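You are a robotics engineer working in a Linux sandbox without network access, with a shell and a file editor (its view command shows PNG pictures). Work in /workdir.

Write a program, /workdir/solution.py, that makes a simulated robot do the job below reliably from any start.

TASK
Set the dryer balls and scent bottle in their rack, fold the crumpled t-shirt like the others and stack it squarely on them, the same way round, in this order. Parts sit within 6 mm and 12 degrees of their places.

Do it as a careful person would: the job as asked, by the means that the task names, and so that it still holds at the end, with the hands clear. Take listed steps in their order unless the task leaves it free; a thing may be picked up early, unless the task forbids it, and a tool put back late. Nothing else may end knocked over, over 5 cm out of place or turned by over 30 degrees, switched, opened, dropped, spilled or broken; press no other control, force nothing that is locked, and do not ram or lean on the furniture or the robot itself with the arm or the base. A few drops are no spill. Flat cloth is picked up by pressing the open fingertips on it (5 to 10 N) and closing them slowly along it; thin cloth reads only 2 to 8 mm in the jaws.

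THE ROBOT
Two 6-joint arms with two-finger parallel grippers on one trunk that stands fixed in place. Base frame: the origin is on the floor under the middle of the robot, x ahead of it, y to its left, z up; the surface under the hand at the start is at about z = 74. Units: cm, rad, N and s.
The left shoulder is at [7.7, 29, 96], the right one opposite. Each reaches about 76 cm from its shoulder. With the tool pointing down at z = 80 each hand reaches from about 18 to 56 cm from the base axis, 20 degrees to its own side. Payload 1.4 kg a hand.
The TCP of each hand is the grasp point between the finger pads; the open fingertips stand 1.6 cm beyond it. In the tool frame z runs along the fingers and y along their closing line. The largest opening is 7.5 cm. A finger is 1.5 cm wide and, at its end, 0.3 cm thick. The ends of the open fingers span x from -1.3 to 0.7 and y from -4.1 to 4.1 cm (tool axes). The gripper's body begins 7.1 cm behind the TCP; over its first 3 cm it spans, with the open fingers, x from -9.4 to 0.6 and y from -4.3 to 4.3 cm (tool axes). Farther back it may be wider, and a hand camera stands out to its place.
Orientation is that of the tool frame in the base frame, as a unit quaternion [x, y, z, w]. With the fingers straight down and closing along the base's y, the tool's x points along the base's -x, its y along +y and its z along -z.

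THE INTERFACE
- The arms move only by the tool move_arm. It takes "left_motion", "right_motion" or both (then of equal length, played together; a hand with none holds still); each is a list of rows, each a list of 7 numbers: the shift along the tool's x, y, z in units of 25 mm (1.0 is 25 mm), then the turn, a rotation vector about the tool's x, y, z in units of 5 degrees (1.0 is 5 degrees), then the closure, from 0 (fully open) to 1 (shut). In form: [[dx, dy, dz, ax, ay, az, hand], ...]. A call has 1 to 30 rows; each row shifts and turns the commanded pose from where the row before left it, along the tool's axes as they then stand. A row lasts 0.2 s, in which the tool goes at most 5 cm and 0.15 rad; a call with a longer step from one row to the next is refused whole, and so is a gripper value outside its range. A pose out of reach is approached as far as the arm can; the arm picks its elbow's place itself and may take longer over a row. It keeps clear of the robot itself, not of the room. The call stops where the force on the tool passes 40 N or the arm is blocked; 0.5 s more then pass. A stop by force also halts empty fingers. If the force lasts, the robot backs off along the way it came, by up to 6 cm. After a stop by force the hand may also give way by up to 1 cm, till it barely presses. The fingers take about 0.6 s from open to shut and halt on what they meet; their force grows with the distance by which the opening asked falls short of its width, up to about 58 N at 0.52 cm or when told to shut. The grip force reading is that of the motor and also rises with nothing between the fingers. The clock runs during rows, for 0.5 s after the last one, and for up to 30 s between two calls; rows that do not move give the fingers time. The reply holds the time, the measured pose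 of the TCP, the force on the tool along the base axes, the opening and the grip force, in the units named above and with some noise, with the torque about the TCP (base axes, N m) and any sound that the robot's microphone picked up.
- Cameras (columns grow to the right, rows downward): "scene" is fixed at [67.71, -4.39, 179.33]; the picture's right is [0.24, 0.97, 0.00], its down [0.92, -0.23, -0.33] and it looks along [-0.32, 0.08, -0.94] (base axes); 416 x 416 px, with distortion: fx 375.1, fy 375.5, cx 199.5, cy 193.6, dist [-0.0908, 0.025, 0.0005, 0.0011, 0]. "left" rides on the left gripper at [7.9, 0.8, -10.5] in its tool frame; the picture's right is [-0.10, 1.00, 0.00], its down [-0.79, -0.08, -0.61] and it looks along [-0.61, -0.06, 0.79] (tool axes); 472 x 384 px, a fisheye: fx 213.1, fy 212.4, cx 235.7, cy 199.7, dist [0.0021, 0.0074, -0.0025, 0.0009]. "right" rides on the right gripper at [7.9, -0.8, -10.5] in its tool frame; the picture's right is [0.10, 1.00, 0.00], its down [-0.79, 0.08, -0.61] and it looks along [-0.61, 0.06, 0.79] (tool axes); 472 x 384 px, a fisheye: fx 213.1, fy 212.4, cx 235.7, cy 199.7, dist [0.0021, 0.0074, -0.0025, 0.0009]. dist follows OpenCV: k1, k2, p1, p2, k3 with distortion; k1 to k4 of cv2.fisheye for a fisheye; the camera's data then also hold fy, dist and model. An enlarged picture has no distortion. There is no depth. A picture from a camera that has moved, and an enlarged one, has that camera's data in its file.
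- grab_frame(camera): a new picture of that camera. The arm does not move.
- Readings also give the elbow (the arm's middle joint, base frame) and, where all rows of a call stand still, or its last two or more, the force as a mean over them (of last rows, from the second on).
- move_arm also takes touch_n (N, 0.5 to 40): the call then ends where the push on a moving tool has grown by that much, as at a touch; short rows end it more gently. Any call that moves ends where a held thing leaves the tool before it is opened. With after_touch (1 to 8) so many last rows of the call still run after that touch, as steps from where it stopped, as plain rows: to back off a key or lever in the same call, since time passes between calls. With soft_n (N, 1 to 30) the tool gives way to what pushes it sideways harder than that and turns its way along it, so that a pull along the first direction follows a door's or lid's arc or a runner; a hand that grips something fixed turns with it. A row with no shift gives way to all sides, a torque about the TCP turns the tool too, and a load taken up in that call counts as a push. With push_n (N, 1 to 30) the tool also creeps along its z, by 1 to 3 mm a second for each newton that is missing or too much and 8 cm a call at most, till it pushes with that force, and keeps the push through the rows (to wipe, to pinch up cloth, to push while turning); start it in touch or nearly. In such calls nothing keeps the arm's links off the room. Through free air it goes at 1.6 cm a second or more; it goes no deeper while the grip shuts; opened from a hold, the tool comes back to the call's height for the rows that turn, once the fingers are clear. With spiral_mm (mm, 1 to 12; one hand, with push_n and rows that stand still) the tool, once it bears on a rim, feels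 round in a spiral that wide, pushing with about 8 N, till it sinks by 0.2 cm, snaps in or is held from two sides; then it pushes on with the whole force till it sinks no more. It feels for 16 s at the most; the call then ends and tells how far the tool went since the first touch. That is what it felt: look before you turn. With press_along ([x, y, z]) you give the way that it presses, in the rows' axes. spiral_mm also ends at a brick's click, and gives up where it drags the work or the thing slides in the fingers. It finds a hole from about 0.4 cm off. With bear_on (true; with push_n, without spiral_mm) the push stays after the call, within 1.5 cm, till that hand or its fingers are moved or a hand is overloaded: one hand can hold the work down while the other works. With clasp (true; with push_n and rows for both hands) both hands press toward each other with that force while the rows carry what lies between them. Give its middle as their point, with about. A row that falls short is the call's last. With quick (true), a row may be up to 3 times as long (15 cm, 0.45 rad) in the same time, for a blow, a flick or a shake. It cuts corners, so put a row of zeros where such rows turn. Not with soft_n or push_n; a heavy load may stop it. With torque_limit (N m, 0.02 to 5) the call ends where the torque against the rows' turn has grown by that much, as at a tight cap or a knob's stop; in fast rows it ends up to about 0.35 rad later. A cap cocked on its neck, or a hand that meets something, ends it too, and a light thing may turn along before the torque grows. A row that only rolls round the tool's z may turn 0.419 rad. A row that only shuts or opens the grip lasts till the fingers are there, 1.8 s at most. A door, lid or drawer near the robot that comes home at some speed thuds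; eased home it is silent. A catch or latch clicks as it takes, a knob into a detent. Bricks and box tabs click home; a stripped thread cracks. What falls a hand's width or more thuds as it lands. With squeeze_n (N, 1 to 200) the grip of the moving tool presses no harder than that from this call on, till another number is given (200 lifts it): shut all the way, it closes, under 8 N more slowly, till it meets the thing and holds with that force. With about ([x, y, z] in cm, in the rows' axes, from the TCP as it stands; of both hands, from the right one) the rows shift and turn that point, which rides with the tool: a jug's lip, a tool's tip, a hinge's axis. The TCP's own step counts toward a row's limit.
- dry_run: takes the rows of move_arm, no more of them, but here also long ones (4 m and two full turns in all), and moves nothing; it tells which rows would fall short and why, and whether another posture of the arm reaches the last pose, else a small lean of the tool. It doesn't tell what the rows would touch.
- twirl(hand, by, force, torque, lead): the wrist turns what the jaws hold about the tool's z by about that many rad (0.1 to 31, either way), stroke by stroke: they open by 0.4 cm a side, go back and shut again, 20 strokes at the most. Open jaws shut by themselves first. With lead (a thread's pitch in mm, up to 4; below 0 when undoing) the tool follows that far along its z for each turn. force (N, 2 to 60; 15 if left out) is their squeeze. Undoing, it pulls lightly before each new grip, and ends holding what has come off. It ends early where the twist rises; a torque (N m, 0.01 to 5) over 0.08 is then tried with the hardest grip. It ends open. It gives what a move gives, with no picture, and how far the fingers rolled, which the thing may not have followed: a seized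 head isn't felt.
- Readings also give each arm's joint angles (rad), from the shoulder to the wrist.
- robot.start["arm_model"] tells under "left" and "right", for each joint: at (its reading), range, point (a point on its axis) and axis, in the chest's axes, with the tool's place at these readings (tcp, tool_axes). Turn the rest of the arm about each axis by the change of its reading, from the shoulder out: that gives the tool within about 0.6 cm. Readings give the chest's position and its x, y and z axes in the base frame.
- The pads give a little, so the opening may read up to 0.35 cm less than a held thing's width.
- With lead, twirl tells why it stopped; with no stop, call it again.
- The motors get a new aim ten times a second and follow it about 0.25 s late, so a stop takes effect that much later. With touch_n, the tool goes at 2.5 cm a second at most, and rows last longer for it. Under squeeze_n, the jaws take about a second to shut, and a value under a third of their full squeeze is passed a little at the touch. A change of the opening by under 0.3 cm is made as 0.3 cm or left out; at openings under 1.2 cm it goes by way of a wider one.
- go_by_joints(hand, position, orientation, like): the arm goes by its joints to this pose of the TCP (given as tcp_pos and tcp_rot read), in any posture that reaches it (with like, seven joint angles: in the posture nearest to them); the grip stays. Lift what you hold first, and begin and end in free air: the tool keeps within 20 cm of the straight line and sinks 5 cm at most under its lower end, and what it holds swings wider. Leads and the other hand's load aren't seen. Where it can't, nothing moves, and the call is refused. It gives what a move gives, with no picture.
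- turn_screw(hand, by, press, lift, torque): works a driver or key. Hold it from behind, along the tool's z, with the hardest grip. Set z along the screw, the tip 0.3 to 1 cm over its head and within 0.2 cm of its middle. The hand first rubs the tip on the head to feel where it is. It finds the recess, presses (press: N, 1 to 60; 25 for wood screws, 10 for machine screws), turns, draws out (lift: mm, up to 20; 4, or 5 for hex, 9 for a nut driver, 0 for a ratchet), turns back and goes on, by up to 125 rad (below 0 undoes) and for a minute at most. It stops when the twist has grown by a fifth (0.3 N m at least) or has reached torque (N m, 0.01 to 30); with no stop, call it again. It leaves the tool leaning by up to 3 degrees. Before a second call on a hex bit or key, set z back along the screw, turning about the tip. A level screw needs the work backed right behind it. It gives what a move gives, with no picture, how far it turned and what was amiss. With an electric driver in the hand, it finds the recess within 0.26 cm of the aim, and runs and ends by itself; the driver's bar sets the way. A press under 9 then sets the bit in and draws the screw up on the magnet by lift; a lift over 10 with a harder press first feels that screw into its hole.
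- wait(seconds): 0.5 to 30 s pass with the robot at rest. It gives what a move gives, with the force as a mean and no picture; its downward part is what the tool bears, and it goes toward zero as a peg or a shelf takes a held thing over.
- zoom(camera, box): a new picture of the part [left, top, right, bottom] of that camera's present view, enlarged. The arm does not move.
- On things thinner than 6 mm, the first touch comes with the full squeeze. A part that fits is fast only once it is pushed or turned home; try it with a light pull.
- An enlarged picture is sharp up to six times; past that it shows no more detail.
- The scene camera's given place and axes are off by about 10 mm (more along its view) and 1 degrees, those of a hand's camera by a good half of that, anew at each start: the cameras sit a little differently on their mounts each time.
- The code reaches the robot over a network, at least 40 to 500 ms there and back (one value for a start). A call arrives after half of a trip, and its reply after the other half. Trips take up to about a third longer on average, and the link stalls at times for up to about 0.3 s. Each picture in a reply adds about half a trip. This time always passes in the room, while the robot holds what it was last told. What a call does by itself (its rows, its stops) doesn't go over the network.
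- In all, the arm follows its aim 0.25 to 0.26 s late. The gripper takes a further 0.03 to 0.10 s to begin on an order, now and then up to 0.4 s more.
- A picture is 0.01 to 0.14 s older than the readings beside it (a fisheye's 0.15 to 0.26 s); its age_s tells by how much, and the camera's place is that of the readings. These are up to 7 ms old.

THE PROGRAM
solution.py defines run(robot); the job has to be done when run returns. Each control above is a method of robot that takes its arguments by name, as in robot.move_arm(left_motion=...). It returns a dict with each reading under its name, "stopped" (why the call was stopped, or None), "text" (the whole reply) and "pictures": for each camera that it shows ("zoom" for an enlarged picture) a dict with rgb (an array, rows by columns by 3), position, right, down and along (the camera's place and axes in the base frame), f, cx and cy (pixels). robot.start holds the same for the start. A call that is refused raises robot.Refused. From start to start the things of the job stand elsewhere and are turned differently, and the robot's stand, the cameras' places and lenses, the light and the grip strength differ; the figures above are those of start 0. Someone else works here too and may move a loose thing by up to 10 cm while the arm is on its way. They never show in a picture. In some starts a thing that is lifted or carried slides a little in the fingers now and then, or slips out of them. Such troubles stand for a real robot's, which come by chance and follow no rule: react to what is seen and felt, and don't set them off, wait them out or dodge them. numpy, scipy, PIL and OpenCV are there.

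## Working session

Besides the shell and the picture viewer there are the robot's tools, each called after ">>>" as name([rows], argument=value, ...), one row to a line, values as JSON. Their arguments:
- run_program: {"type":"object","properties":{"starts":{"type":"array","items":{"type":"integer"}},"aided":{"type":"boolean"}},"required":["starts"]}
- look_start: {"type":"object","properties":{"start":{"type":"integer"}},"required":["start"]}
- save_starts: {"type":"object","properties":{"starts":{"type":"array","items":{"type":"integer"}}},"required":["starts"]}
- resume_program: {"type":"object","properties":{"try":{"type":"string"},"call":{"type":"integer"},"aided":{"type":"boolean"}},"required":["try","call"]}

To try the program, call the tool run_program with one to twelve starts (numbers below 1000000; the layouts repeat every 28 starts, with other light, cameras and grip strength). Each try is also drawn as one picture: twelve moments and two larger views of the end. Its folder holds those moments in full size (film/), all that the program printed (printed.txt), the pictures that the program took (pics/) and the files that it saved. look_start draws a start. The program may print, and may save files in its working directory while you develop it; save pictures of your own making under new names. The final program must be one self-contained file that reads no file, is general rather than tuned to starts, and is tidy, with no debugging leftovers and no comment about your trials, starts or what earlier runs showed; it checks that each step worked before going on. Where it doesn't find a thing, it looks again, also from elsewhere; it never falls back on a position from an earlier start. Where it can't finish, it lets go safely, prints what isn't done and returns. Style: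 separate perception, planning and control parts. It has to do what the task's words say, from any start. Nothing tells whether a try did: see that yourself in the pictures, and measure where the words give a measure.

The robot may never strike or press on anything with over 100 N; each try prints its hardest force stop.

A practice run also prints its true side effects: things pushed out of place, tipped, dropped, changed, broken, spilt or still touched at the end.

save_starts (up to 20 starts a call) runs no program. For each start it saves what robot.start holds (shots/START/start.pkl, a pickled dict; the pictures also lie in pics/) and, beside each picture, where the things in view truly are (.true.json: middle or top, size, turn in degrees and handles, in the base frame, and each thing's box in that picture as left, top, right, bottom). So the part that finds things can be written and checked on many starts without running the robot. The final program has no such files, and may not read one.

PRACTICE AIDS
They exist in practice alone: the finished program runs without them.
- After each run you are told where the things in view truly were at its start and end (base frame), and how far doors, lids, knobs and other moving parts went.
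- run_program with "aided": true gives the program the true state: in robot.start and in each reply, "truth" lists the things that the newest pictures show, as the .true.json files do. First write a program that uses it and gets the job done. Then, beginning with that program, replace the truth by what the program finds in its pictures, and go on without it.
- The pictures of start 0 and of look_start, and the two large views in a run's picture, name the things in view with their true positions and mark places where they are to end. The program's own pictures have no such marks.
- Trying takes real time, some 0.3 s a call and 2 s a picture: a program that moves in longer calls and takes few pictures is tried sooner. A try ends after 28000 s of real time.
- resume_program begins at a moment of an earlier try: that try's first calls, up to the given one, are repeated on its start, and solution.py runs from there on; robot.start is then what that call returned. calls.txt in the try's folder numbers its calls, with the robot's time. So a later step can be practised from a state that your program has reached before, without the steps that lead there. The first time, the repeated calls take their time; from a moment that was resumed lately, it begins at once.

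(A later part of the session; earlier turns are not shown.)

```bash
cd /workdir && cat src/g_job.py src/z_run.py dev/spy.py dev/build.sh dev/lib.py dev/ed.py dev/m.py
```

```text
# ----------------------------------------------------------------------------------------------
# The job
# ----------------------------------------------------------------------------------------------

HOVER = 7.0
HOLD_FORCE = 20.0


class Workplace:
    """The robot, and what is known about the things on its table."""

    def __init__(self, robot):
        self.arms = Arms(robot)
        self.eyes = Eyes(robot, self.arms)
        self.table = self.rack = self.bottle = self.pile = None
        self.balls, self.filled, self.bottle_seated = [], np.zeros(len(SEATS), bool), False
        self.cloth, self.false_bottles = np.zeros((0, 2)), []

    def window(self):
        """Middle and half size of the table's top."""
        near, far, right, left = self.table
        return np.array([near + far, right + left]) / 2, np.array([far - near, left - right]) / 2 + 2

    def views(self):
        """Views of the table: first from the scene camera, then from the hands, from one place after the other."""
        self.arms.park()
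        yield self.eyes.scene()
        middle = min(self.window()[0][0], 50.0)
        for y in (25.0, 0.0, -25.0, -50.0):
            yield self.eyes.zoom(np.array([middle, y]), 32.0)
        for hand, sides in (("right", (-50.0, -15.0, -70.0)), ("left", (10.0, 40.0))):
            for y in sides:
                self.arms.travel({hand: lookout(hand, (middle, y, TABLE_Z), 25.0)})
                yield self.eyes.hand(hand)
            self.arms.park()

    def find_table_and_rack(self):
        """Finds both, and tunes the scene camera to the left arm by a close look at the rack."""
        self.arms.park()
        self.table = find_table(self.eyes.scene())
        for view in self.views():
            rack, match = find_rack(view, *self.window(), range(0, 360, 3), 0.3)
            view = self.eyes.zoom(rack.origin, 20.0)
            rack, match = find_rack(view, rack.origin, 8.0, range(0, 360, 2))
            log('rack', rack.origin, rack.heading, match)  #D
            if match < 0.28:
                continue
            middle, turn, _ = fit_edges(view, rack_edges(view, rack, filled_seats(view, rack)), at(rack.origin, RACK_Z),
                                        (0.8, 0.8, 2.0, 0.01, 0.01, 0.03), 0.3)
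            rack = Frame(rack.origin, rack.heading + angle_of(turn[:, 0]))
            self.arms.park(["right"])
            self.arms.travel({"left": lookout("left", at(rack.origin, RACK_Z))})
            view = self.eyes.hand("left")
            close, _ = find_rack(view, rack.origin, 6.0, rack.heading + np.arange(-8, 9, 2))
            guesses = [Frame(origin, rack.heading) for origin in (close.origin, rack.origin)]
            way, match = max((fit_rack(view, guess, filled_seats(view, guess), (0.0, 0.0), view.tool.pos) for guess in guesses),
                             key=last)
            log('rack close', view.tool.pos + way, '%.2f' % match, 'scene', middle, tr('rack', view.tool.pos + way))  #D
            if match > 0.5:
                self.rack = Frame(view.tool.pos + way, rack.heading)
                self.eyes.offset += at(self.rack.origin, RACK_Z) - middle
                self.arms.park()
                self.table = find_table(self.eyes.scene())
                return
        raise Trouble("the rack was not found")

    def look_at_rack(self):
        """Finds the rack anew, with the arms out of the way."""
        self.arms.park()
        view = self.eyes.zoom(self.rack.origin, 27.0)
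        self.rack, _ = find_rack(view, self.rack.origin, 13.0, self.rack.heading + np.arange(-60, 61, 1.5))
        self.filled = filled_seats(view, self.rack)

    def look_for_balls(self):
        self.balls = []
        for view in self.views():
            if not self.balls:
                plan = Plan(view, *self.window(), TABLE_Z + 2, 0.5)
                self.cloth = plan.xy[::3, ::3][cloth_mask(plan)[::3, ::3]] if not view.fisheye else self.cloth
            taken = self.balls + list(self.rack.world(SEATS[self.filled]))
            self.balls += [ball for ball in find_balls(view, self.table, *self.window())
                           if all(length(ball - other) > 3.6 for other in taken)]
            if len(self.balls) + self.filled.sum() >= len(SEATS):
                return

    def look_for_bottle(self):
        def free(xy):
            clear = on_table(self.table, xy, -1.0) & (xy[..., 1] < self.table.left - 2) & (self.rack.distance(xy, RACK_SIZE) > 0.5)
            for ball in self.balls:
                clear &= length(xy - ball) > 3.0
            return clear

        self.bottle = None
        for view in self.views():
            found = []
            for foot, _ in find_bottle(view, *self.window(), free):
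                close = view if view.fisheye else self.eyes.zoom(foot, 8.0)
                for place, likeness in find_bottle(close, foot, 3.0, free)[:1]:
                    doubt = 0.25 * sum(length(place - other) < 2.0 for other in self.false_bottles)
                    found.append((likeness + fit_bottle(close, place, 0.25)[1] - doubt, place))
            log('bottle candidates', [(round(m, 2), p[:2].round().tolist()) for m, p in sorted(found, key=first)[::-1][:2]])  #D
            if found and max(found, key=first)[0] > 0.95:
                self.bottle = max(found, key=first)[1]
                return

    def obstacles(self, but=None):
        """All that stands on the table, but for the thing at one place."""
        top = np.moveaxis(np.mgrid[-5.6:5.7:1.6, -11.2:11.3:1.6], 0, -1)
        things = [posts(self.balls, BALL_Z + BALL_RADIUS, BALL_RADIUS),
                  posts(self.rack.world(SEATS[self.filled]), SEATED_BALL_Z + BALL_RADIUS, BALL_RADIUS)]
        if self.bottle is not None:
            things.append(posts(self.bottle[:2], self.bottle[2] + BOTTLE_HEIGHT + 0.5, BOTTLE_RADIUS + 0.6))
        things = np.vstack(things)
        if but is not None:
            things = things[length(things[:, :2] - but[:2]) > 1.0]
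        return np.vstack([things, posts(self.rack.world(top), RACK_Z - 0.8, 1.0), posts(self.cloth, TABLE_Z + 3.5, 0.6)])


class Racking:
    """Sets the balls and the bottle in the rack."""

    def __init__(self, place):
        self.place, self.arms, self.eyes = place, place.arms, place.eyes
        self.tilts, self.residuals = {}, []

    def run(self):
        """Gives what is left undone."""
        place, failures = self.place, {"ball": 0, "bottle": 0}
        for _ in range(14):
            place.look_at_rack()
            place.look_for_balls()
            place.bottle_seated = place.bottle_seated and self.bottle_in_socket()
            if not place.bottle_seated and failures["bottle"] < 5:
                place.look_for_bottle()
            log('survey', np.array(place.table), 'balls', len(place.balls), place.filled * 1, place.bottle)  #D
            steps = [("ball", seat, SEATS[seat]) for seat in np.flatnonzero(~place.filled)] * (failures["ball"] < 9)
            steps += [("bottle", None, SOCKET)] * (place.bottle is not None and not place.bottle_seated and failures["bottle"] < 5)
            steps = [step for step in steps if place.balls or step[0] == "bottle"]
            if not steps:
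                break
            steps.sort(key=lambda step: (failures[step[0]] // 2, -stretch("left", place.rack.world(step[2]))))
            for kind, seat, _ in steps:
                try:
                    if kind == "bottle":
                        self.seat_bottle()
                    elif place.balls:
                        self.seat_ball(seat)
                except Trouble as trouble:
                    print(f"Racking a {kind}: {trouble}.")
                    failures[kind] += 1
                    self.put_down_all()
                    break
        if self.residuals:
            self.eyes.offset[:2] += np.median(self.residuals, axis=0)
        empty = int((~place.filled).sum())
        return [f"{empty} of the balls not in the rack"] * (empty > 0) + ["the bottle not in the rack"] * (not place.bottle_seated)

    def bottle_in_socket(self):
        foot = at(self.place.rack.world(SOCKET), RACK_Z - SOCKET_DEPTH)
        seen, match = fit_bottle(self.eyes.zoom(foot, 8.0), foot, 0.4)
        log('bottle in socket?', seen - foot, match)  #D
        return match > 0.4

    def put_down_all(self):
        """Sets down whatever a hand still holds, on a free spot."""
        for hand in SIDE:
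            if self.arms.closure[hand] == 1 and self.arms.opening(hand) > 1.0:
                self.set_aside(hand)
            elif self.arms.closure[hand] > 0:
                self.arms.shift({hand: (0, 0, max(0.0, SAFE_Z - self.arms.aim[hand].pos[2]))})
                self.arms.set_opening([hand], FULL_OPENING)

    def set_aside(self, hand):
        """Sets the held ball or bottle down where both hands reach it. Gives that spot."""
        obstacles, options = self.place.obstacles(), []
        for spot in relay_spots(self.place.table, obstacles)[::3]:
            if self.arms.opening(hand) > 3.5:
                grip = best_grip(hand, at(spot, BALL_Z + 0.3), BALL_HOLD, 6.4, obstacles)
            else:
                grip = best_grip(hand, at(spot, TABLE_Z + BOTTLE_WAIST), BOTTLE_HOLD, 4.0, obstacles, [self.tilts[hand]])
            options += [(grip.score - 0.01 * len(options), grip.pose, spot)] if grip else []
        if not options:
            raise Trouble("there is no free spot on the table")
        _, pose, spot = max(options, key=first)
        self.set_down(hand, pose)
        return spot

    def set_down(self, hand, pose):
        self.arms.travel({hand: raised(pose, 3.0)})
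        self.arms.settle({hand: pose.pos + (0, 0, 3.0)}, 0.6, 1)
        self.arms.shift({hand: (0, 0, -3.4 if self.arms.opening(hand) > 3.5 else -4.6)}, 1.0)
        self.let_go(hand)

    def let_go(self, hand):
        self.arms.set_opening([hand], self.arms.opening(hand) + 0.7)
        self.arms.set_opening([hand], min(self.arms.opening(hand) + 1.2, 6.4))
        self.arms.shift({hand: (0, 0, HOVER)})
        self.arms.closure[hand] = 0.0

    def check_hold(self, hand, width):
        if abs(self.arms.opening(hand) - width) > 0.6:
            raise Trouble(f"nothing is held: the {hand} hand reads {self.arms.opening(hand)} cm")

    def way_to_hole(self, hand, spot, held):
        """The true way from the tool's point held to a hole of the rack; the rack is found anew if it has moved."""
        for _ in range(2):
            view = self.eyes.hand(hand)
            view.screens.append((view.tool.pos, view.opening / 2 + 0.6))
            way, match = fit_rack(view, self.place.rack, self.place.filled, spot, view.tool.pos + view.tool.rot @ held)
            if match < .7 or spot is SOCKET: log('   way', way, 'match %.2f' % match)  #D
            if match > 0.55:
                return way
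            pose, before = self.arms.aim[hand], self.place.rack.world(spot)
            self.place.look_at_rack()
            self.arms.travel({hand: shifted(pose, at(self.place.rack.world(spot) - before, 0.0))})
        if match < 0.4:
            raise Trouble("the rack is not seen from the hand")
        return way

    # The balls

    def choose_ball(self):
        """The hand and the ball that are easiest, the left hand being the one that reaches the rack."""
        options = []
        for hand, (index, ball) in itertools.product(SIDE, enumerate(self.place.balls)):
            grip = best_grip(hand, at(ball, BALL_Z), BALL_HOLD, FULL_OPENING, self.place.obstacles(ball))
            if grip:
                options.append((grip.score - 0.55 * (hand == "right"), hand, index, grip))
        if not options:
            raise Trouble("no ball is in reach")
        return max(options, key=first)[1:]

    def take_ball(self, hand, index, grip):
        place, arms = self.place, self.arms
        arms.park([OTHER[hand]])
        arms.travel({hand: raised(grip.pose, HOVER)})
        expected = place.balls.pop(index)
        view = self.eyes.hand(hand)
        near = [ball for ball in find_balls(view, place.table, expected, 6.0) if length(ball - expected) < 3.3]
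        centre, match = fit_ball(view, at(min(near, key=lambda ball: length(ball - expected), default=expected), BALL_Z))
        log('ball', hand, expected, 'tilt', grip.tilt, 'score %.1f' % grip.score, 'seen', centre - at(expected, BALL_Z), '%.2f' % match, len(near), tr('dryer', centre))  #D
        if match < 0.55 or length(centre[:2] - expected) > 3.3:
            raise Trouble("the ball is not where it was")
        self.residuals.append(centre[:2] - expected)
        target = centre - arms.pose(hand).rot @ BALL_HOLD
        arms.shift({hand: target + (0, 0, 4.0) - arms.pose(hand).pos})
        arms.settle({hand: target + (0, 0, 4.0)}, 0.4, 2, (1, 1, 0))
        centre, match = fit_ball(self.eyes.hand(hand), centre)
        if match < .8 or length(centre - arms.pose(hand).rot @ BALL_HOLD - target) > .8: log('   again', centre - arms.pose(hand).rot @ BALL_HOLD - target, '%.2f' % match)  #D
        if match < 0.5:
            raise Trouble("the ball is not where it was")
        target = centre - arms.pose(hand).rot @ BALL_HOLD
        arms.settle({hand: target}, 0.45, 1, (1, 1, 0))
        arms.shift({hand: target - arms.pose(hand).pos}, 2.0)
        arms.settle({hand: target}, 0.6, 2, (0, 0, 1))
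        arms.shut([hand], HOLD_FORCE)
        self.check_hold(hand, 2 * BALL_RADIUS - 0.25)

    def seat_ball(self, seat):
        place, arms = self.place, self.arms
        hand, index, grip = self.choose_ball()
        if hand == "right":
            self.take_ball(hand, index, grip)
            spot = self.set_aside(hand)
            place.balls.append(spot)
            hand, index = "left", -1
            grip = best_grip(hand, at(spot, BALL_Z), BALL_HOLD, FULL_OPENING, place.obstacles(spot))
        put = best_grip(hand, at(place.rack.world(SEATS[seat]), SEATED_BALL_Z + 0.3), BALL_HOLD, 6.4, place.obstacles())
        if put is None or grip is None:
            raise Trouble("the seat is out of reach")
        self.take_ball(hand, index, grip)
        arms.travel({hand: raised(put.pose, 5.5)})
        self.check_hold(hand, 2 * BALL_RADIUS - 0.25)
        target = self.way_to_hole(hand, SEATS[seat], BALL_HOLD) + arms.pose(hand).pos + (0, 0, SEATED_BALL_Z - RACK_Z + 0.3)
        arms.shift({hand: target + (0, 0, 2.5) - arms.pose(hand).pos})
        arms.settle({hand: target}, 0.4, 2, (1, 1, 0))
        arms.shift({hand: target - arms.pose(hand).pos}, 1.5)
        arms.settle({hand: target}, 0.7, 1, (0, 0, 1))
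        log('   seat', seat, 'tilt', put.tilt, 'score %.1f' % put.score, 'err', arms.pose(hand).pos - target, 'vs plan', target - put.pose.pos)  #D
        self.check_hold(hand, 2 * BALL_RADIUS - 0.25)
        self.let_go(hand)
        place.filled[seat] = True

    # The bottle

    def take_bottle(self, hand, grip):
        """Gives the place of the bottle's foot in the tool frame."""
        place, arms = self.place, self.arms
        arms.park([OTHER[hand]])
        arms.travel({hand: raised(grip.pose, HOVER)})
        view = self.eyes.hand(hand)
        guesses = [foot for foot, _ in find_bottle(view, place.bottle, 4.0)[:2]] + [place.bottle]
        foot, match = max((fit_bottle(view, guess, 0.7) for guess in guesses), key=lambda fit: fit[1])
        log('bottle', hand, place.bottle, 'tilt', grip.tilt, 'score %.1f' % grip.score, 'seen', foot - place.bottle, '%.2f' % match, tr('bottle', foot))  #D
        if match < 0.6:
            place.false_bottles.append(place.bottle)
        place.bottle, self.tilts[hand] = None, grip.tilt
        arms.closure[hand] = 0.2
        for height, tolerance in ((4.5, 0.4), (0.0, 0.35)):
            if match < 0.6:
                raise Trouble("the bottle is not where it was")
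            target = foot + (0, 0, BOTTLE_WAIST + height) - arms.pose(hand).rot @ BOTTLE_HOLD
            arms.shift({hand: target - arms.pose(hand).pos}, 2.0)
            arms.settle({hand: target}, tolerance, 2)
            foot, match = fit_bottle(self.eyes.hand(hand), foot, 0.4)
            log('   again', foot + (0, 0, BOTTLE_WAIST + height) - arms.pose(hand).rot @ BOTTLE_HOLD - arms.pose(hand).pos, '%.2f' % match)  #D
        tool = arms.pose(hand)
        arms.shut([hand], 2 * HOLD_FORCE)
        self.check_hold(hand, 2 * BOTTLE_RADIUS - 0.1)
        return (foot - tool.pos) @ tool.rot * (1, 0, 1)

    def seat_bottle(self):
        place, arms = self.place, self.arms
        socket, obstacles = at(place.rack.world(SOCKET), RACK_Z - SOCKET_DEPTH), place.obstacles(place.bottle)
        direct = bottle_grips("left", place.bottle, socket, obstacles)
        alone = best_grip("left", socket + (0, 0, BOTTLE_WAIST), BOTTLE_HOLD, 4.0, obstacles)
        if alone is None:
            raise Trouble("the bottle's socket is out of reach")
        if direct is None or direct[0] < alone.score - 0.5:
            relays = []
            for spot in at(relay_spots(place.table, obstacles)[::5], TABLE_Z):
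                onward = bottle_grips("left", spot, socket, obstacles)
                for hand in SIDE:
                    there = bottle_grips(hand, place.bottle, spot, obstacles)
                    if there and onward:
                        relays.append((min(there[0], onward[0]), hand, there, onward, spot))
                if relays and max(relays, key=first)[0] > alone.score - 0.4:
                    break
            if relays and (direct is None or max(relays, key=first)[0] > direct[0] + 0.3):
                _, hand, (_, take, put), direct, spot = max(relays, key=first)
                self.take_bottle(hand, take)
                self.set_down(hand, put.pose)
                place.bottle = spot
        if direct is None:
            raise Trouble("the bottle is out of reach")
        foot = self.take_bottle("left", direct[1])
        arms.travel({"left": raised(direct[2].pose, SOCKET_DEPTH + 3.0)})
        log('   socket tilt', direct[2].tilt, 'score %.1f' % direct[2].score, 'foot', foot)  #D
        self.insert_bottle(foot)
        self.let_go("left")
        self.eyes.hand("left"); log('   truth', tr('bottle', socket + (0, 0, 3.2)))  #D
        place.bottle, place.bottle_seated = socket, True

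    def insert_bottle(self, foot):
        arms = self.arms
        for height in (1.2, 0.6):
            self.check_hold("left", 2 * BOTTLE_RADIUS - 0.1)
            mouth = self.way_to_hole("left", SOCKET, foot) + arms.pose("left").pos
            arms.shift({"left": mouth + (0, 0, height) - arms.pose("left").pos}, 1.5)
            arms.settle({"left": mouth + (0, 0, height)}, 0.15, 4, (1, 1, 0.3))
        self.eyes.hand("left"); log('   above', arms.pose("left").pos - mouth, tr('bottle', at(self.place.rack.world(SOCKET), 77.7)))  #D
        arms.shift({"left": (0, 0, mouth[2] - arms.pose("left").pos[2] - SOCKET_DEPTH - 1.2)}, 0.5)
        self.eyes.hand("left"); log('   down', arms.pose("left").pos - mouth, arms.reading['left_ft_force'], tr('bottle', at(self.place.rack.world(SOCKET), 77.7)))  #D
        if mouth[2] - arms.pose("left").pos[2] < SOCKET_DEPTH - 0.2 and abs(self.tilts["left"]) < 25:
            arms.feel_in("left", 8.0, 8.0)
            self.eyes.hand("left"); log('   felt', arms.pose("left").pos - mouth, tr('bottle', at(self.place.rack.world(SOCKET), 77.7)))  #D


def run(robot):
    robot = spy(robot)  #D
    place = Workplace(robot)
    place.find_table_and_rack()
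    undone = Racking(place).run()
    print("Not done: " + "; ".join(undone) if undone else "Done.")


import time, pickle
np.set_printoptions(precision=1, suppress=True, linewidth=200)
_LOG = open('log.txt', 'a'); _S = {'t': 0, 'truth': [], 'n': 0, 'T0': time.time()}
def log(*a): print('%3d %5.1f' % (_S['n'], _S['t']), *a, file=_LOG, flush=True)
def tr(name, p):
    T = [np.array(t['centre']) for t in _S['truth'] if name in t['name']]
    return 'true-seen %s' % (min(T, key=lambda c: length(c - p)) - p) if T else ''
class spy:
    def __init__(s, robot): s.r = robot; s.start = robot.start; s.Refused = robot.Refused
    def __getattr__(s, n):
        def call(**k):
            r = getattr(s.r, n)(**k); _S['n'] += 1; _S['t'] = r.get('time_s', _S['t'])
            if r.get('pictures'): _S['truth'] = r.get('truth', [])
            return r
        return call
_print = print
def print(*a, **k):
    _print(*a, **k)
    if 'file' not in k: log('PRINT', *a)
def keep(view, wood):
    d = {k: v for k, v in vars(view).items() if k not in ('tone', 'lit')}
    if d['tool'] is not None: d['tool'] = tuple(d['tool'])
    pickle.dump((_S['n'], d, wood, _S['truth']), open('views.pkl', 'ab'))
#!/bin/bash
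# build.sh [extra dev files]: concatenates the source parts into solution.py
cd /workdir; cat src/*.py $(for f in "$@"; do echo dev/$f; done) > solution.py; python3 -m py_compile solution.py; date
import glob,numpy as np
np.set_printoptions(precision=2,suppress=True,linewidth=220)
for _f in sorted(glob.glob('/workdir/src/*.py')): exec(compile(open(_f).read(),_f,'exec'))
import cam,pickle,json,time
def show(plan,*marks,vals=None,s=1):
    L=np.stack([plan.light+plan.warm/3-plan.green/3,plan.light+plan.warm/3+plan.green*2/3,plan.light-plan.warm*2/3-plan.green/3],-1)+np.array([4.95,4.77,4.5])
    im=np.clip(np.exp(L),0,255).astype(np.uint8) if vals is None else np.repeat(np.uint8(np.clip(vals,0,1)*255)[...,None],3,-1)
    im[~plan.seen]//=3; im=cv2.resize(im,None,fx=s,fy=s)
    for k,m in enumerate(marks):
        for q in np.reshape(m,(-1,2)):
            i,j=((q-plan.origin)/plan.step+.5)*s; cv2.circle(im,(int(j),int(i)),2,[(255,0,0),(0,0,255),(255,255,0),(255,0,255)][k%4],-1)
    return im[::-1,::-1].copy()
def handview(i,e,h):
    s=cam.load(i); tool=Pose(np.array(s[h+'_tcp_pos']),Rotation.from_quat(s[h+'_tcp_rot']).as_matrix())
    v=View(s['pictures'][h]); ME=mount_error(v,tool); W=wood_tone(v)
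    tool=Pose(*e['pose'][h]); v=View(e['pic'],W); v.position=v.position+tool.rot@ME; v.tool=tool; v.opening=e['opening'][h]
    return v
def draw(v,rgb,*sets,s=2,box=None):
    im=cv2.resize((255*(rgb/255.)**.75).astype(np.uint8),None,fx=s,fy=s,interpolation=cv2.INTER_CUBIC)
    for k,P in enumerate(sets):
        for u in v.pixels(P).reshape(-1,2):
            if np.abs(u).max()<2000: cv2.circle(im,tuple(np.int32((u+.5)*s)),1,[(0,255,0),(255,0,0),(0,0,255)][k],-1)
    return im
log=lambda *a:None
def views(run):
    out={}; f=open('/workdir/runs/'+run.replace('/','_start')+'/views.pkl','rb')
    while True:
        try: r=pickle.load(f); out[r[0]]=r
        except EOFError: return out
def getview(run,call):
    V=views(run); n,d,wood,truth=V[max(k for k in V if k<=call)]; p=cam.loadpic(cam.picfile(run,n)); v=View(p,wood); vars(v).update(d); v.rgb=p['rgb']; v.truth=truth
    if v.tool is not None: v.tool=Pose(*v.tool)
    return v
def sub(f,*pairs):
    f='/workdir/src/'+f+'.py'; s=open(f).read()
    for a,b in zip(pairs[::2],pairs[1::2]):
        assert s.count(a)==1,(f,s.count(a),a[:70]); s=s.replace(a,b)
    open(f,'w').write(s)
def between(f,a,b,new):
    f='/workdir/src/'+f+'.py'; s=open(f).read(); assert s.count(a)==1,(f,s.count(a),a); i=s.index(a); j=s.index(b,i+1) if b else len(s)
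    open(f,'w').write(s[:i]+new+s[j:])
import sys,glob
from cam import *
# m.py run:pic ... [c=l,t,r,b] [s=scale] [n=cols]
o=dict(c='0,0,472,384',s='0.85',n='4'); ims=[]
for a in sys.argv[1:]:
    if '=' in a: o[a[0]]=a[2:]
for a in sys.argv[1:]:
    if '=' in a: continue
    r,ps=a.split(':'); r=r.replace('/','_start')
    for p in ps.split(','):
        f=picfile(r,int(p)); l,t,rr,b=map(int,o['c'].split(',')); im=cv2.imread(f)[...,::-1]
        im=im[t:b,l:rr] if im.shape[1]==472 else cv2.resize(im,(b-t,b-t),interpolation=cv2.INTER_AREA)
        s=float(o['s']); im=cv2.resize(im,None,fx=s,fy=s,interpolation=cv2.INTER_CUBIC if s>1 else cv2.INTER_AREA); im=(255*(im/255.)**.75).astype(np.uint8)
        cv2.putText(im,a.split(':')[0][-6:]+':'+p,(4,14),0,.45,(255,255,0)); ims.append(im)
save('a',grid(ims,min(int(o['n']),len(ims))))
```

```bash
cd /workdir && for s in 11 10; do echo == $s; cut -c1-190 runs/037_start$s/log.txt; done
```

```text
== 11
  6   5.4 rack [61.  17.6] 246.0 0.41702041029930115
  8  11.0 rack close [61.4 17.5 73.6] 0.87 scene [60.8 17.5 76. ] true-seen [-0.4 -0.2  1.3]
 19  15.8 bottle candidates [(1.07, [22.0, -1.0]), (0.57, [80.0, 42.0])]
 19  15.8 survey [ 19.8  80.8 -74.8  47.8] balls 6 [0 0 0 0 0 0] [21.6 -1.1 74. ]
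 21  26.4 bottle left [21.6 -1.1 74. ] tilt 48 score 0.4 seen [ 0.   2.  -0.7] 0.92 true-seen [ 0.4 -1.5  3.9]
 23  28.1    again [ 0.7 -0.2  0.2] 0.95
 25  29.7    again [ 0.4 -0.3  0.2] 0.71
 27  38.2    socket tilt 48 score 0.6 foot [2.6 0.  2.4]
 28  38.2    way [ 1.   0.1 -4.9] match 0.85
 33  42.5    way [ 0.4 -0.2 -1.3] match 0.94
 39  47.4    above [ 0.2 -0.   0.7] true-seen [-1.2  0.1  2.5]
 41  49.8    down [ 0.4 -0.2 -1.4] [-1.3, -0.3, 1.8] true-seen [-1.   0.   0.4]
 45  53.5    truth true-seen [-0.6 -0.2  0. ]
 47  58.0 ball left [29.5 -8.1] tilt 0 score 1.6 seen [ 2.7 -0.1  3. ] 0.97 0 true-seen [-2.4  0.9 -3. ]
 50  60.3    again [-1.8  3.6 -1.5] 0.99
 59  74.0    seat 4 tilt 36 score 0.6 err [ 1.6 -0.3  1.8] vs plan [ 0.7 -0.2 -2.6]
 64  80.9 ball left [31.7 14.1] tilt 0 score 1.6 seen [1.4 0.8 0.4] 0.95 1 true-seen [-0.9 -0.6 -0.4]
 66  82.3    again [-1.   0.9 -0.3] 0.94
 72  91.9    way [ -2.2   0.7 -10. ] match 0.39
 79 106.1    seat 5 tilt 48 score 0.1 err [ 0.3 -0.   1.1] vs plan [ 0.3  0.5 -2.6]
 84 113.8 ball left [41.2  2.2] tilt 0 score 1.6 seen [0.3 1.8 0.5] 0.98 1 true-seen [-0.2 -1.3 -0.5]
 97 130.4    seat 2 tilt 20 score 0.9 err [ 0.2 -0.1  1.1] vs plan [ 0.3 -0.  -1.9]
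102 137.0 ball left [39.6 10.8] tilt 0 score 1.6 seen [2.2 0.1 1. ] 0.90 1 true-seen [-2.   0.1 -1. ]
105 139.3    again [-2.1  1.6 -0.5] 0.94
111 148.7    way [ -0.8   0.3 -11.8] match 0.70
114 152.6    seat 3 tilt 24 score 0.4 err [0.2 0.3 1.1] vs plan [-0.2 -0.2 -2.1]
119 158.8 ball left [53.7 -1. ] tilt 24 score 1.1 seen [-0.2  0.6 -1. ] 0.05 0 true-seen [7.5 4.3 0.9]
119 158.8 PRINT Racking a ball: the ball is not where it was.
123 164.1 bottle in socket? [0.5 0.9 0.1] 0.767693077363161
123 164.1 survey [ 19.8  80.8 -74.8  47.8] balls 3 [0 0 1 1 0 1] [70.8 13.6 74.5]
125 170.3 ball left [61.4  3.6] tilt 36 score 0.9 seen [-0.9  1.7 -0.9] 0.96 1 true-seen [ 0.4 -1.4  0.8]
127 171.8    again [ 0.8 -0.5 -1. ] 0.88
132 179.9    way [  1.2   0.7 -10.2] match 0.67
136 185.3    seat 4 tilt 36 score -0.2 err [-0.7 -0.1 -0.3] vs plan [ 1.2  0.4 -1.6]
142 197.6 ball right [ 42.8 -28. ] tilt 0 score 0.7 seen [ 0.   1.2 -0.9] 0.37 1 true-seen [-0.2 -0.   0.9]
142 197.6 PRINT Racking a ball: the ball is not where it was.
146 202.3 bottle in socket? [0.2 0.3 0.1] 0.6750171928437827
146 202.3 survey [ 19.8  80.8 -74.8  47.8] balls 2 [0 0 1 1 1 1] [70.8 13.6 74.5]
148 207.9 ball right [ 42.8 -27.9] tilt 0 score 0.7 seen [ 0.   1.1 -0.8] 0.40 1 true-seen [-0.2  0.1  0.8]
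148 207.9 PRINT Racking a ball: the ball is not where it was.
152 212.7 bottle in socket? [-0.1  0.3  0.1] 0.6964927872081481
152 212.7 survey [ 19.8  80.8 -74.8  47.8] balls 2 [0 0 1 1 1 1] [70.8 13.6 74.5]
154 218.3 ball right [ 42.8 -28. ] tilt 0 score 0.6 seen [-0.1  1.  -0.4] 0.44 1 true-seen [-0.1  0.2  0.4]
154 218.3 PRINT Racking a ball: the ball is not where it was.
158 223.1 bottle in socket? [ 0.2 -0.  -0.1] 0.7352496905148065
158 223.1 survey [ 19.8  80.8 -74.8  47.8] balls 2 [0 0 1 1 1 1] [70.8 13.6 74.5]
160 228.7 ball right [ 42.8 -27.9] tilt 0 score 0.7 seen [ 0.   1.  -0.5] 0.46 1 true-seen [-0.2  0.1  0.5]
160 228.7 PRINT Racking a ball: the ball is not where it was.
164 233.5 bottle in socket? [ 0.3  0.5 -0.1] 0.6867573637248257
164 233.5 survey [ 19.8  80.8 -74.8  47.8] balls 2 [0 0 1 1 1 1] [70.8 13.6 74.5]
166 239.2 ball right [ 42.8 -27.9] tilt 0 score 0.7 seen [-0.   1.1 -0.7] 0.38 1 true-seen [-0.1  0.   0.7]
166 239.2 PRINT Racking a ball: the ball is not where it was.
170 243.9 bottle in socket? [0.3 0.6 0.1] 0.7068204981796031
170 243.9 survey [ 19.8  80.8 -74.8  47.8] balls 2 [0 0 1 1 1 1] [70.8 13.6 74.5]
172 249.5 ball right [ 42.8 -27.9] tilt 0 score 0.7 seen [-0.2  0.9 -0.2] 0.45 1 true-seen [-0.   0.2  0.2]
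172 249.5 PRINT Racking a ball: the ball is not where it was.
176 254.2 bottle in socket? [-0.1  0.1 -0. ] 0.6488416525719913
176 254.2 survey [ 19.8  80.8 -74.8  47.8] balls 2 [0 0 1 1 1 1] [70.8 13.6 74.5]
178 259.9 ball right [ 42.8 -27.9] tilt 0 score 0.7 seen [-0.2  1.  -0.5] 0.38 1 true-seen [0.  0.2 0.5]
178 259.9 PRINT Racking a ball: the ball is not where it was.
182 264.5 bottle in socket? [0.3 0.8 0. ] 0.6555782316505017
182 264.5 survey [ 19.8  80.8 -74.8  47.8] balls 2 [0 0 1 1 1 1] [70.8 13.6 74.5]
184 270.2 ball right [ 42.8 -27.9] tilt 0 score 0.7 seen [-0.4  0.9 -0.2] 0.54 1 true-seen [0.2 0.2 0.2]
184 270.2 PRINT Racking a ball: the ball is not where it was.
188 274.9 bottle in socket? [0.2 0.7 0. ] 0.7074095066706013
188 274.9 survey [ 19.8  80.8 -74.8  47.8] balls 2 [0 0 1 1 1 1] [70.8 13.6 74.5]
188 274.9 PRINT Not done: 2 of the balls not in the rack
== 10
  6   5.7 rack [60.2 26.5] 236.0 0.659838080406189
  8  10.3 rack close [59.  25.9 75.4] 0.86 scene [60.1 26.7 74.8] true-seen [-0.6  0.1 -0.5]
 19  14.7 bottle candidates [(1.57, [34.0, -27.0]), (0.81, [85.0, -13.0])]
 19  14.7 survey [ 24.2  85.  -52.2  47.2] balls 6 [0 0 0 0 0 0] [ 34.1 -26.8  74. ]
 21  22.9 bottle left [ 34.1 -26.8  74. ] tilt 40 score 0.8 seen [ 1.1 -1.4  1. ] 0.97 true-seen [0.1 1.8 2.2]
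 25  25.8    again [-0.1  0.4  1.3] 0.93
 29  28.4    again [-0.1  0.  -0.1] 0.70
 31  35.5    socket tilt 40 score 0.8 foot [ 2.5 -0.   2.9]
 32  35.5    way [ 1.  -0.  -2.9] match 0.93
 38  39.7    way [-0.   0.1 -0.4] match 0.87
 40  40.7    above [ 0.  -0.1  0.5] true-seen [ 0.1 -0.1  1.6]
 42  42.8    down [ 0.6 -0.1  0.2] [0.6, -1.1, 6.0] true-seen [ 0.6 -0.1  1.3]
 46  46.7    truth true-seen [-2.6  0.7 -0.7]
 48  49.6 ball left [39.  27.3] tilt 0 score 1.6 seen [ 0.6 -0.5  0.1] 0.94 1 true-seen [-0.6 -0.  -0.1]
 56  59.6    seat 4 tilt 28 score 0.7 err [ 0.  -0.1  0.4] vs plan [0.6 0.2 0.1]
 61  66.2 ball left [31.8 -3.6] tilt 0 score 1.6 seen [ 0.7 -1.8  0.3] 0.98 1 true-seen [ 0.1  1.6 -0.3]
 74  80.8    seat 5 tilt 24 score 0.7 err [-0.7 -0.2  1.5] vs plan [-0.3 -0.  -1. ]
 79  88.0 ball left [31.4  4.7] tilt 0 score 1.6 seen [ 0.7 -1.9  0.3] 0.99 1 true-seen [-0.1  1.6 -0.3]
 88  98.8    way [-0.3 -0.2 -8.8] match 0.52
 95 109.5    seat 2 tilt 16 score 1.0 err [-0.1 -0.   0.9] vs plan [ 0.4 -0.4 -0.6]
100 115.8 ball left [47.4  6.2] tilt 4 score 1.5 seen [ 0.3 -1.   0.1] 0.83 1 true-seen [-0.1  1.  -0.1]
104 118.5    again [-0.2 -0.  -0.1] 0.78
111 128.1    way [-0.8  0.1 -9. ] match 0.68
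116 132.7    seat 3 tilt 4 score 1.3 err [ 0.4 -0.   0.4] vs plan [-0.6 -0.2 -0.8]
121 140.6 ball left [ 31.4 -12.6] tilt 8 score 1.4 seen [ 0.9 -1.6  0.4] 0.98 1 true-seen [ 0.2  1.6 -0.4]
129 152.4    seat 0 tilt 0 score 1.4 err [ 0.  -0.1 -0.1] vs plan [-0.  -0.  -0.4]
134 157.9 ball left [58.6  4.5] tilt 28 score 1.0 seen [-0.4  0.1 -0.3] 0.99 1 true-seen [0.5 0.2 0.3]
136 158.9    again [ 0.4 -0.3  0.7] 0.97
143 169.5    seat 1 tilt 0 score 0.4 err [-0.1  0.2 -0.1] vs plan [-0.3 -0.8  0.1]
150 176.8 bottle in socket? [-0.3 -0.5 -0.2] 0.6685119389021086
150 176.8 survey [ 24.2  85.  -52.2  47.2] balls 1 [1 1 1 1 1 0] [67.3 20.5 74.5]
152 181.7 ball left [51.6 11.2] tilt 8 score 1.4 seen [ 0.2 -0.6  0.2] 0.98 1 true-seen [-0.2  0.6 -0.2]
162 193.6    seat 5 tilt 24 score 0.4 err [0.1 0.  1.7] vs plan [ 0.4 -0.   0.4]
169 201.1 bottle in socket? [-0.1 -0.5 -0.3] 0.6861535016203597
169 201.1 survey [ 24.2  85.  -52.2  47.2] balls 1 [1 1 1 1 1 0] [67.3 20.5 74.5]
171 205.4 ball left [42.2 16.6] tilt 0 score 1.6 seen [ 0.4 -0.8  0.1] 0.94 1 true-seen [-0.3  0.5 -0.2]
180 216.6    seat 5 tilt 24 score 0.4 err [ 1.2 -0.   0.3] vs plan [ 0.5 -0.1 -0.5]
187 225.3 bottle in socket? [0.  0.1 0.1] 0.44609705619579226
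187 225.3 survey [ 24.2  85.  -52.2  47.2] balls 0 [1 1 1 1 1 1] [67.3 20.5 74.5]
187 225.3 PRINT Done.
```

```bash
cd /workdir && for s in 14 20 4; do echo == $s; cut -c1-190 runs/037_start$s/log.txt | awk '!seen[substr($0,11,40)]++'; done
```

```text
== 14
  6   6.3 rack [55.3 37.3] 92.0 0.7001548409461975
  8  11.7 rack close [56.6 35.  75.7] 0.83 scene [55.5 37.7 74.6] true-seen [-0.7 -0.1 -0.8]
 19  16.0 bottle candidates [(1.54, [42.0, -16.0]), (0.85, [55.0, -3.0])]
 19  16.0 survey [ 29.8  90.  -73.5  47. ] balls 7 [0 0 0 0 0 0] [ 42.4 -15.6  74. ]
 21  23.9 ball left [41.7 20.1] tilt 0 score 1.6 seen [-0.2 -0.7  0.3] 0.96 1 true-seen [ 0.   0.5 -0.3]
 32  37.8    seat 1 tilt 32 score 0.7 err [0.4 0.2 0.6] vs plan [-0.5  0.1  0.5]
 37  45.3 ball left [27.6 10.3] tilt 0 score 1.6 seen [ 1.  -1.1 -1.4] 0.20 0 true-seen [19.  -5.4  1.4]
 37  45.3 PRINT Racking a ball: the ball is not where it was.
 47  50.0 bottle candidates [(1.59, [42.0, -16.0]), (0.88, [55.0, -3.0])]
 47  50.0 survey [ 29.8  90.  -73.5  47. ] balls 6 [0 1 0 0 0 0] [ 42.4 -15.6  74. ]
 59  63.0 bottle candidates [(1.6, [42.0, -16.0]), (0.86, [55.0, -3.0])]
 61  71.8 bottle right [ 42.4 -15.6  74. ] tilt 0 score 1.5 seen [ 0.8  0.8 -0.4] 0.85 true-seen [-0.7 -0.5  3.6]
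 64  74.3    again [-0.1  0.1  0. ] 0.92
 68  77.9    again [0.1 0.1 0.4] 0.92
 78 100.0 bottle left [36.8  4.  74. ] tilt 0 score 1.6 seen [-0.1 -3.1 -0.4] 0.88 true-seen [0.1 1.7 3.6]
 81 102.8    again [-0.3  0.3  0. ] 0.90
 85 106.3    again [0.3 0.  0.3] 0.93
 87 112.8    socket tilt 0 score 1.6 foot [-0.5  0.   3.7]
 88 112.8    way [-0.9 -0.5 -4. ] match 0.83
 94 118.3    way [-0.2 -0.1 -0.7] match 0.87
 97 120.5    above [-0.  -0.   0.4] true-seen [-1.2 -0.6  2.4]
 99 122.7    down [ 0.2  0.  -0.8] [-0.8, 1.1, 7.5] true-seen [-1.  -0.6  1.3]
100 140.0    !! STOP None {'left': array([45.5, 34.1, 78.7])}
101 140.0    felt [ 0.1 -0.2 -0.9] true-seen [-1.1 -0.7  1.3]
105 143.9    truth true-seen [ 1.  -0.7  0.2]
112 152.8 bottle in socket? [-0.4 -0.4 -0.1] 0.4782997296953399
118 163.3 bottle in socket? [0.1 0.5 0.3] 0.46806301836483455
124 173.7 bottle in socket? [-0.3 -0.4 -0.2] 0.48256282566965697
126 179.6 ball left [27.5 10.3] tilt 0 score 1.6 seen [-2.2 -1.6 -0.7] 0.32 0 true-seen [22.3 -4.9  0.7]
130 184.3 bottle in socket? [-0.3 -0.4 -0. ] 0.4588607434925237
136 194.7 bottle in socket? [-0.3 -0.5 -0.1] 0.49665833648748575
142 205.2 bottle in socket? [0.1 0.7 0.1] 0.4703809282746434
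142 205.2 survey [ 29.8  90.  -73.5  47. ] balls 5 [0 1 0 0 0 0] [46.4 34.9 74.5]
144 210.8 ball left [53.4 21.5] tilt 4 score 1.5 seen [-0.1 -0.4  0.5] 0.95 1 true-seen [-0.2  0.5 -0.5]
156 226.0    seat 0 tilt 32 score -0.1 err [ 0.2 -0.2  0.1] vs plan [-0.8 -0.6  0.3]
161 232.2 ball left [47.6  3.6] tilt 8 score 1.4 seen [-0.1 -0.9  0.7] 0.96 1 true-seen [ 0.1  1.1 -0.7]
172 247.6    seat 3 tilt 16 score 1.0 err [0.5 0.1 0.8] vs plan [-0.2  0.2  0.2]
177 254.8 ball left [43. -6.] tilt 12 score 1.4 seen [-0.3 -1.1  0.5] 0.72 1 true-seen [ 0.5  1.3 -0.5]
179 256.4    again [-0.2 -0.1  0.1] 0.72
184 265.3    way [-0.5 -0.4 -6.6] match 0.59
187 268.8    seat 2 tilt 16 score 0.3 err [0.5 0.2 0.6] vs plan [-0.8 -0.6 -0.2]
193 279.7 ball right [ 34.5 -21.9] tilt 0 score 1.6 seen [0.7 0.4 0.4] 0.98 1 true-seen [-0.1 -0.2 -0.4]
206 304.1 ball left [36.8  0. ] tilt 0 score 1.6 seen [-0.2 -2.3  0.5] 0.94 1 true-seen [ 0.4  1.3 -0.5]
215 316.8    way [-0.6 -0.8 -7.6] match 0.60
218 320.5    seat 5 tilt 0 score 1.6 err [0.5 0.  0.2] vs plan [-0.6 -0.4  0.2]
223 327.7 ball left [67.5  2.9] tilt 48 score 0.6 seen [ 0.2 -0.6  0.9] 0.81 1 true-seen [-0.4  1.1 -0.9]
227 331.3    again [ 0.2  0.  -0. ] 0.44
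231 337.1 bottle in socket? [0.3 0.4 0. ] 0.512706904429723
231 337.1 survey [ 29.8  90.  -73.5  47. ] balls 1 [1 1 1 1 0 1] [46.4 34.9 74.5]
231 337.1 PRINT Not done: 1 of the balls not in the rack
== 20
  6   5.8 rack [42.7 15.2] 282.0 0.5190533995628357
  8  10.5 rack close [41.9 15.  75.2] 0.79 scene [42.6 15.2 75.2] true-seen [ 0.2 -0.5 -0.3]
 19  14.9 bottle candidates [(1.66, [31.0, -31.0]), (0.93, [40.0, -12.0])]
 19  14.9 survey [ 15.   75.2 -84.   37.8] balls 6 [0 0 0 0 0 0] [ 31.  -31.2  74. ]
 21  22.1 bottle right [ 31.  -31.2  74. ] tilt 4 score 1.4 seen [ 0.8  0.6 -0.8] 0.82 true-seen [-0.2 -0.1  4. ]
 23  23.4    again [ 0.   0.  -0.2] 0.91
 25  24.7    again [ 0.1 -0.1  0.1] 0.91
 34  43.6 bottle left [30.  0. 74.] tilt 4 score 1.5 seen [ 0.7  0.4 -0.3] 0.93 true-seen [-0.5 -0.8  3.5]
 36  44.9    again [ 0.5  0.2 -0.3] 0.95
 39  47.0    again [-0.3 -0.5  0.2] 0.96
 41  52.2    socket tilt 4 score 1.5 foot [-0.2 -0.   3.8]
 42  52.2    way [-0.   0.2 -5.2] match 0.82
 48  56.7    way [ 0.   0.  -0.3] match 0.83
 50  57.8    above [0.  0.  0.5] true-seen [-0.1 -0.5  2.4]
 52  59.8    down [ 0.3 -0.1 -0.6] [1.6, -1.1, 7.5] true-seen [ 0.3 -0.5  1.3]
 53  76.6    !! STOP None {'left': array([51.9, 16.6, 78.7])}
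 54  76.6    felt [ 0.2 -0.5 -0.8] true-seen [ 0.3 -0.6  1.3]
 58  79.8    truth true-seen [-1.6 -0.2  0.2]
 60  82.6 ball left [39.3 -2. ] tilt 0 score 1.6 seen [0.3 1.  0.1] 0.99 1 true-seen [ 0.  -0.9 -0.1]
 72  95.3    seat 5 tilt 0 score 1.3 err [-1.  -0.4  0.8] vs plan [ 0.9  0.1 -0.6]
 77 103.4 ball left [24.8 -7.7] tilt 0 score 1.6 seen [1.2 1.1 0.2] 0.98 1 true-seen [-0.5 -0.9 -0.2]
 84 112.9    way [ 1.5  0.8 -6.2] match 0.67
 89 117.4    seat 4 tilt 0 score 0.7 err [ 0.1 -0.4  1.2] vs plan [ 0.2 -0.3 -0.4]
 94 124.0 ball left [21.6 10.2] tilt -4 score 1.5 seen [0.9 0.9 0.2] 0.80 1 true-seen [-0.2 -1.1 -0.2]
107 137.3    seat 3 tilt 0 score 1.5 err [-0.1 -0.2  0.8] vs plan [ 0.7  0.5 -0.1]
112 142.9 ball left [ 27.1 -15.7] tilt 8 score 1.4 seen [1.3 1.4 0.4] 0.98 1 true-seen [-0.6 -1.  -0.4]
120 152.5    way [ 1.4  1.1 -6.3] match 0.69
124 156.1    seat 2 tilt 0 score 0.4 err [-0.2  0.1  0.5] vs plan [ 0.3  0.2 -0.6]
129 162.7 ball left [48.7  0.3] tilt 12 score 1.4 seen [0.2 0.7 0.3] 0.99 1 true-seen [-0.1 -0.7 -0.3]
140 173.8    seat 1 tilt 0 score 1.4 err [ 0.3 -0.2  0.8] vs plan [ 0.5  0.1 -0. ]
146 184.2    !! SHORT {'right hand out of reach, approached as far as the arm can': "row 11 (row 11: the arm would meet the robot's body; short by 3.8 cm and 0.0 rad)"} {'left': array([20. ,
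146 184.2 PRINT Racking a ball: the arm fell short of a pose.
151 187.8 bottle in socket? [0.  0.3 0.1] 0.5862390967762846
151 187.8 survey [ 15.   75.2 -84.   37.8] balls 1 [0 1 1 1 1 1] [51.9 17.  74.5]
157 194.7 bottle in socket? [0.1 0.5 0.1] 0.6019503579642829
163 201.7 bottle in socket? [-0.3  1.   0.1] 0.6084189452953664
169 208.8 bottle in socket? [0.  0.5 0.1] 0.6078006489499818
175 215.7 bottle in socket? [-0.2  0.5  0.2] 0.6022713992447903
181 222.4 bottle in socket? [-0.2  0.5 -0.1] 0.6354254816465429
187 229.3 bottle in socket? [-0.1  0.  -0. ] 0.6083806289033852
193 236.1 bottle in socket? [0.1 0.6 0.1] 0.6003651258438951
199 243.0 bottle in socket? [0.2 0.3 0.1] 0.5836562838294174
199 243.0 PRINT Not done: 1 of the balls not in the rack
== 4
  6   6.5 rack [34.2 37.8] 30.0 0.6354734897613525
  8  10.2 rack close [31.2 38.6 74.9] 0.65 scene [34.  38.7 71.9] true-seen [ 0.4  1.3 -0. ]
 19  13.6 bottle candidates [(1.5, [26.0, -14.0]), (0.88, [45.0, 7.0])]
 19  13.6 survey [ 14.8  75.  -62.   55.8] balls 6 [0 0 0 0 0 0] [ 25.8 -14.1  74. ]
 21  19.9 ball left [49.1 24.4] tilt 0 score 1.6 seen [-0.6  1.7  0. ] 0.97 1 true-seen [ 0.8 -0.2 -0. ]
 30  30.1    seat 1 tilt 0 score 1.4 err [-0.1 -0.   0.3] vs plan [-0.1  1.2 -0.5]
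 35  36.6 ball left [25.  18.4] tilt 0 score 1.6 seen [-0.   2.8  0.2] 0.98 1 true-seen [ 0.9 -1.2 -0.2]
 37  38.0    again [ 0.3 -0.  -0.3] 0.80
 44  47.6    seat 3 tilt 0 score 1.3 err [-0.   0.1  0.2] vs plan [ 0.7  0.6 -0.7]
 49  53.7 ball left [27.5  8.9] tilt 0 score 1.6 seen [0.3 3.5 0.3] 0.99 0 true-seen [ 0.5 -1.7 -0.3]
 49  53.7 PRINT Racking a ball: the ball is not where it was.
 59  58.1 survey [ 14.8  75.  -62.   55.8] balls 4 [0 1 0 1 0 0] [ 25.8 -14.1  74. ]
 71  69.2 bottle candidates [(1.51, [26.0, -14.0]), (0.89, [45.0, 7.0])]
 73  77.7 bottle left [ 25.8 -14.1  74. ] tilt 4 score 1.5 seen [1.5 4.7 0.3] 0.88 true-seen [-0.5 -2.3  2.9]
 77  81.0    again [-0.4  0.2 -0.9] 0.91
 80  83.5    again [ 0.2 -0.3 -0.1] 0.94
 82  90.6    socket tilt 4 score 1.5 foot [-0.3  0.   4.1]
 83  90.6    way [ 0.3 -0.8 -3.8] match 0.85
 86  93.0    way [ 0.2  0.1 -1.2] match 0.82
 88  94.3    above [-0.  -0.1  0.6] true-seen [0.5 0.8 1.5]
 90  96.5    down [ 0.1  0.1 -0.9] [-3.8, -1.3, 16.8] true-seen [0.6 0.9 0. ]
 91 113.5    !! STOP None {'left': array([26.7, 46.7, 78.2])}
 92 113.5    felt [ 0.2 -0.1 -0.9] true-seen [0.7 0.8 0. ]
 96 117.2    truth true-seen [0.4 0.9 0. ]
103 126.3 bottle in socket? [-0.4 -0.1 -0.1] 0.8176667551017626
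109 135.9 bottle in socket? [-0.3 -0.1 -0.1] 0.7643883597942165
115 145.7 bottle in socket? [-0.4 -0.1 -0.2] 0.7848050036646154
121 155.6 bottle in socket? [-0.3 -0.2  0.3] 0.7248588259524449
127 165.3 bottle in socket? [-0.3 -0.2  0.3] 0.7895044764675043
133 175.0 bottle in socket? [-0.3 -0.1 -0.3] 0.7804016532090591
139 184.7 bottle in socket? [-0.4 -0.  -0.3] 0.7662251110555913
139 184.7 PRINT Not done: 4 of the balls not in the rack
```

```bash
cd /workdir/dev && python3 m.py '037/14:94,97,99,101,105' '037/20:48,50,52,54,58' '037/10:38,40,42,46' '037/4:88,90' c=110,60,360,310 s=1.4 n=4
```

```text
(no output)
```

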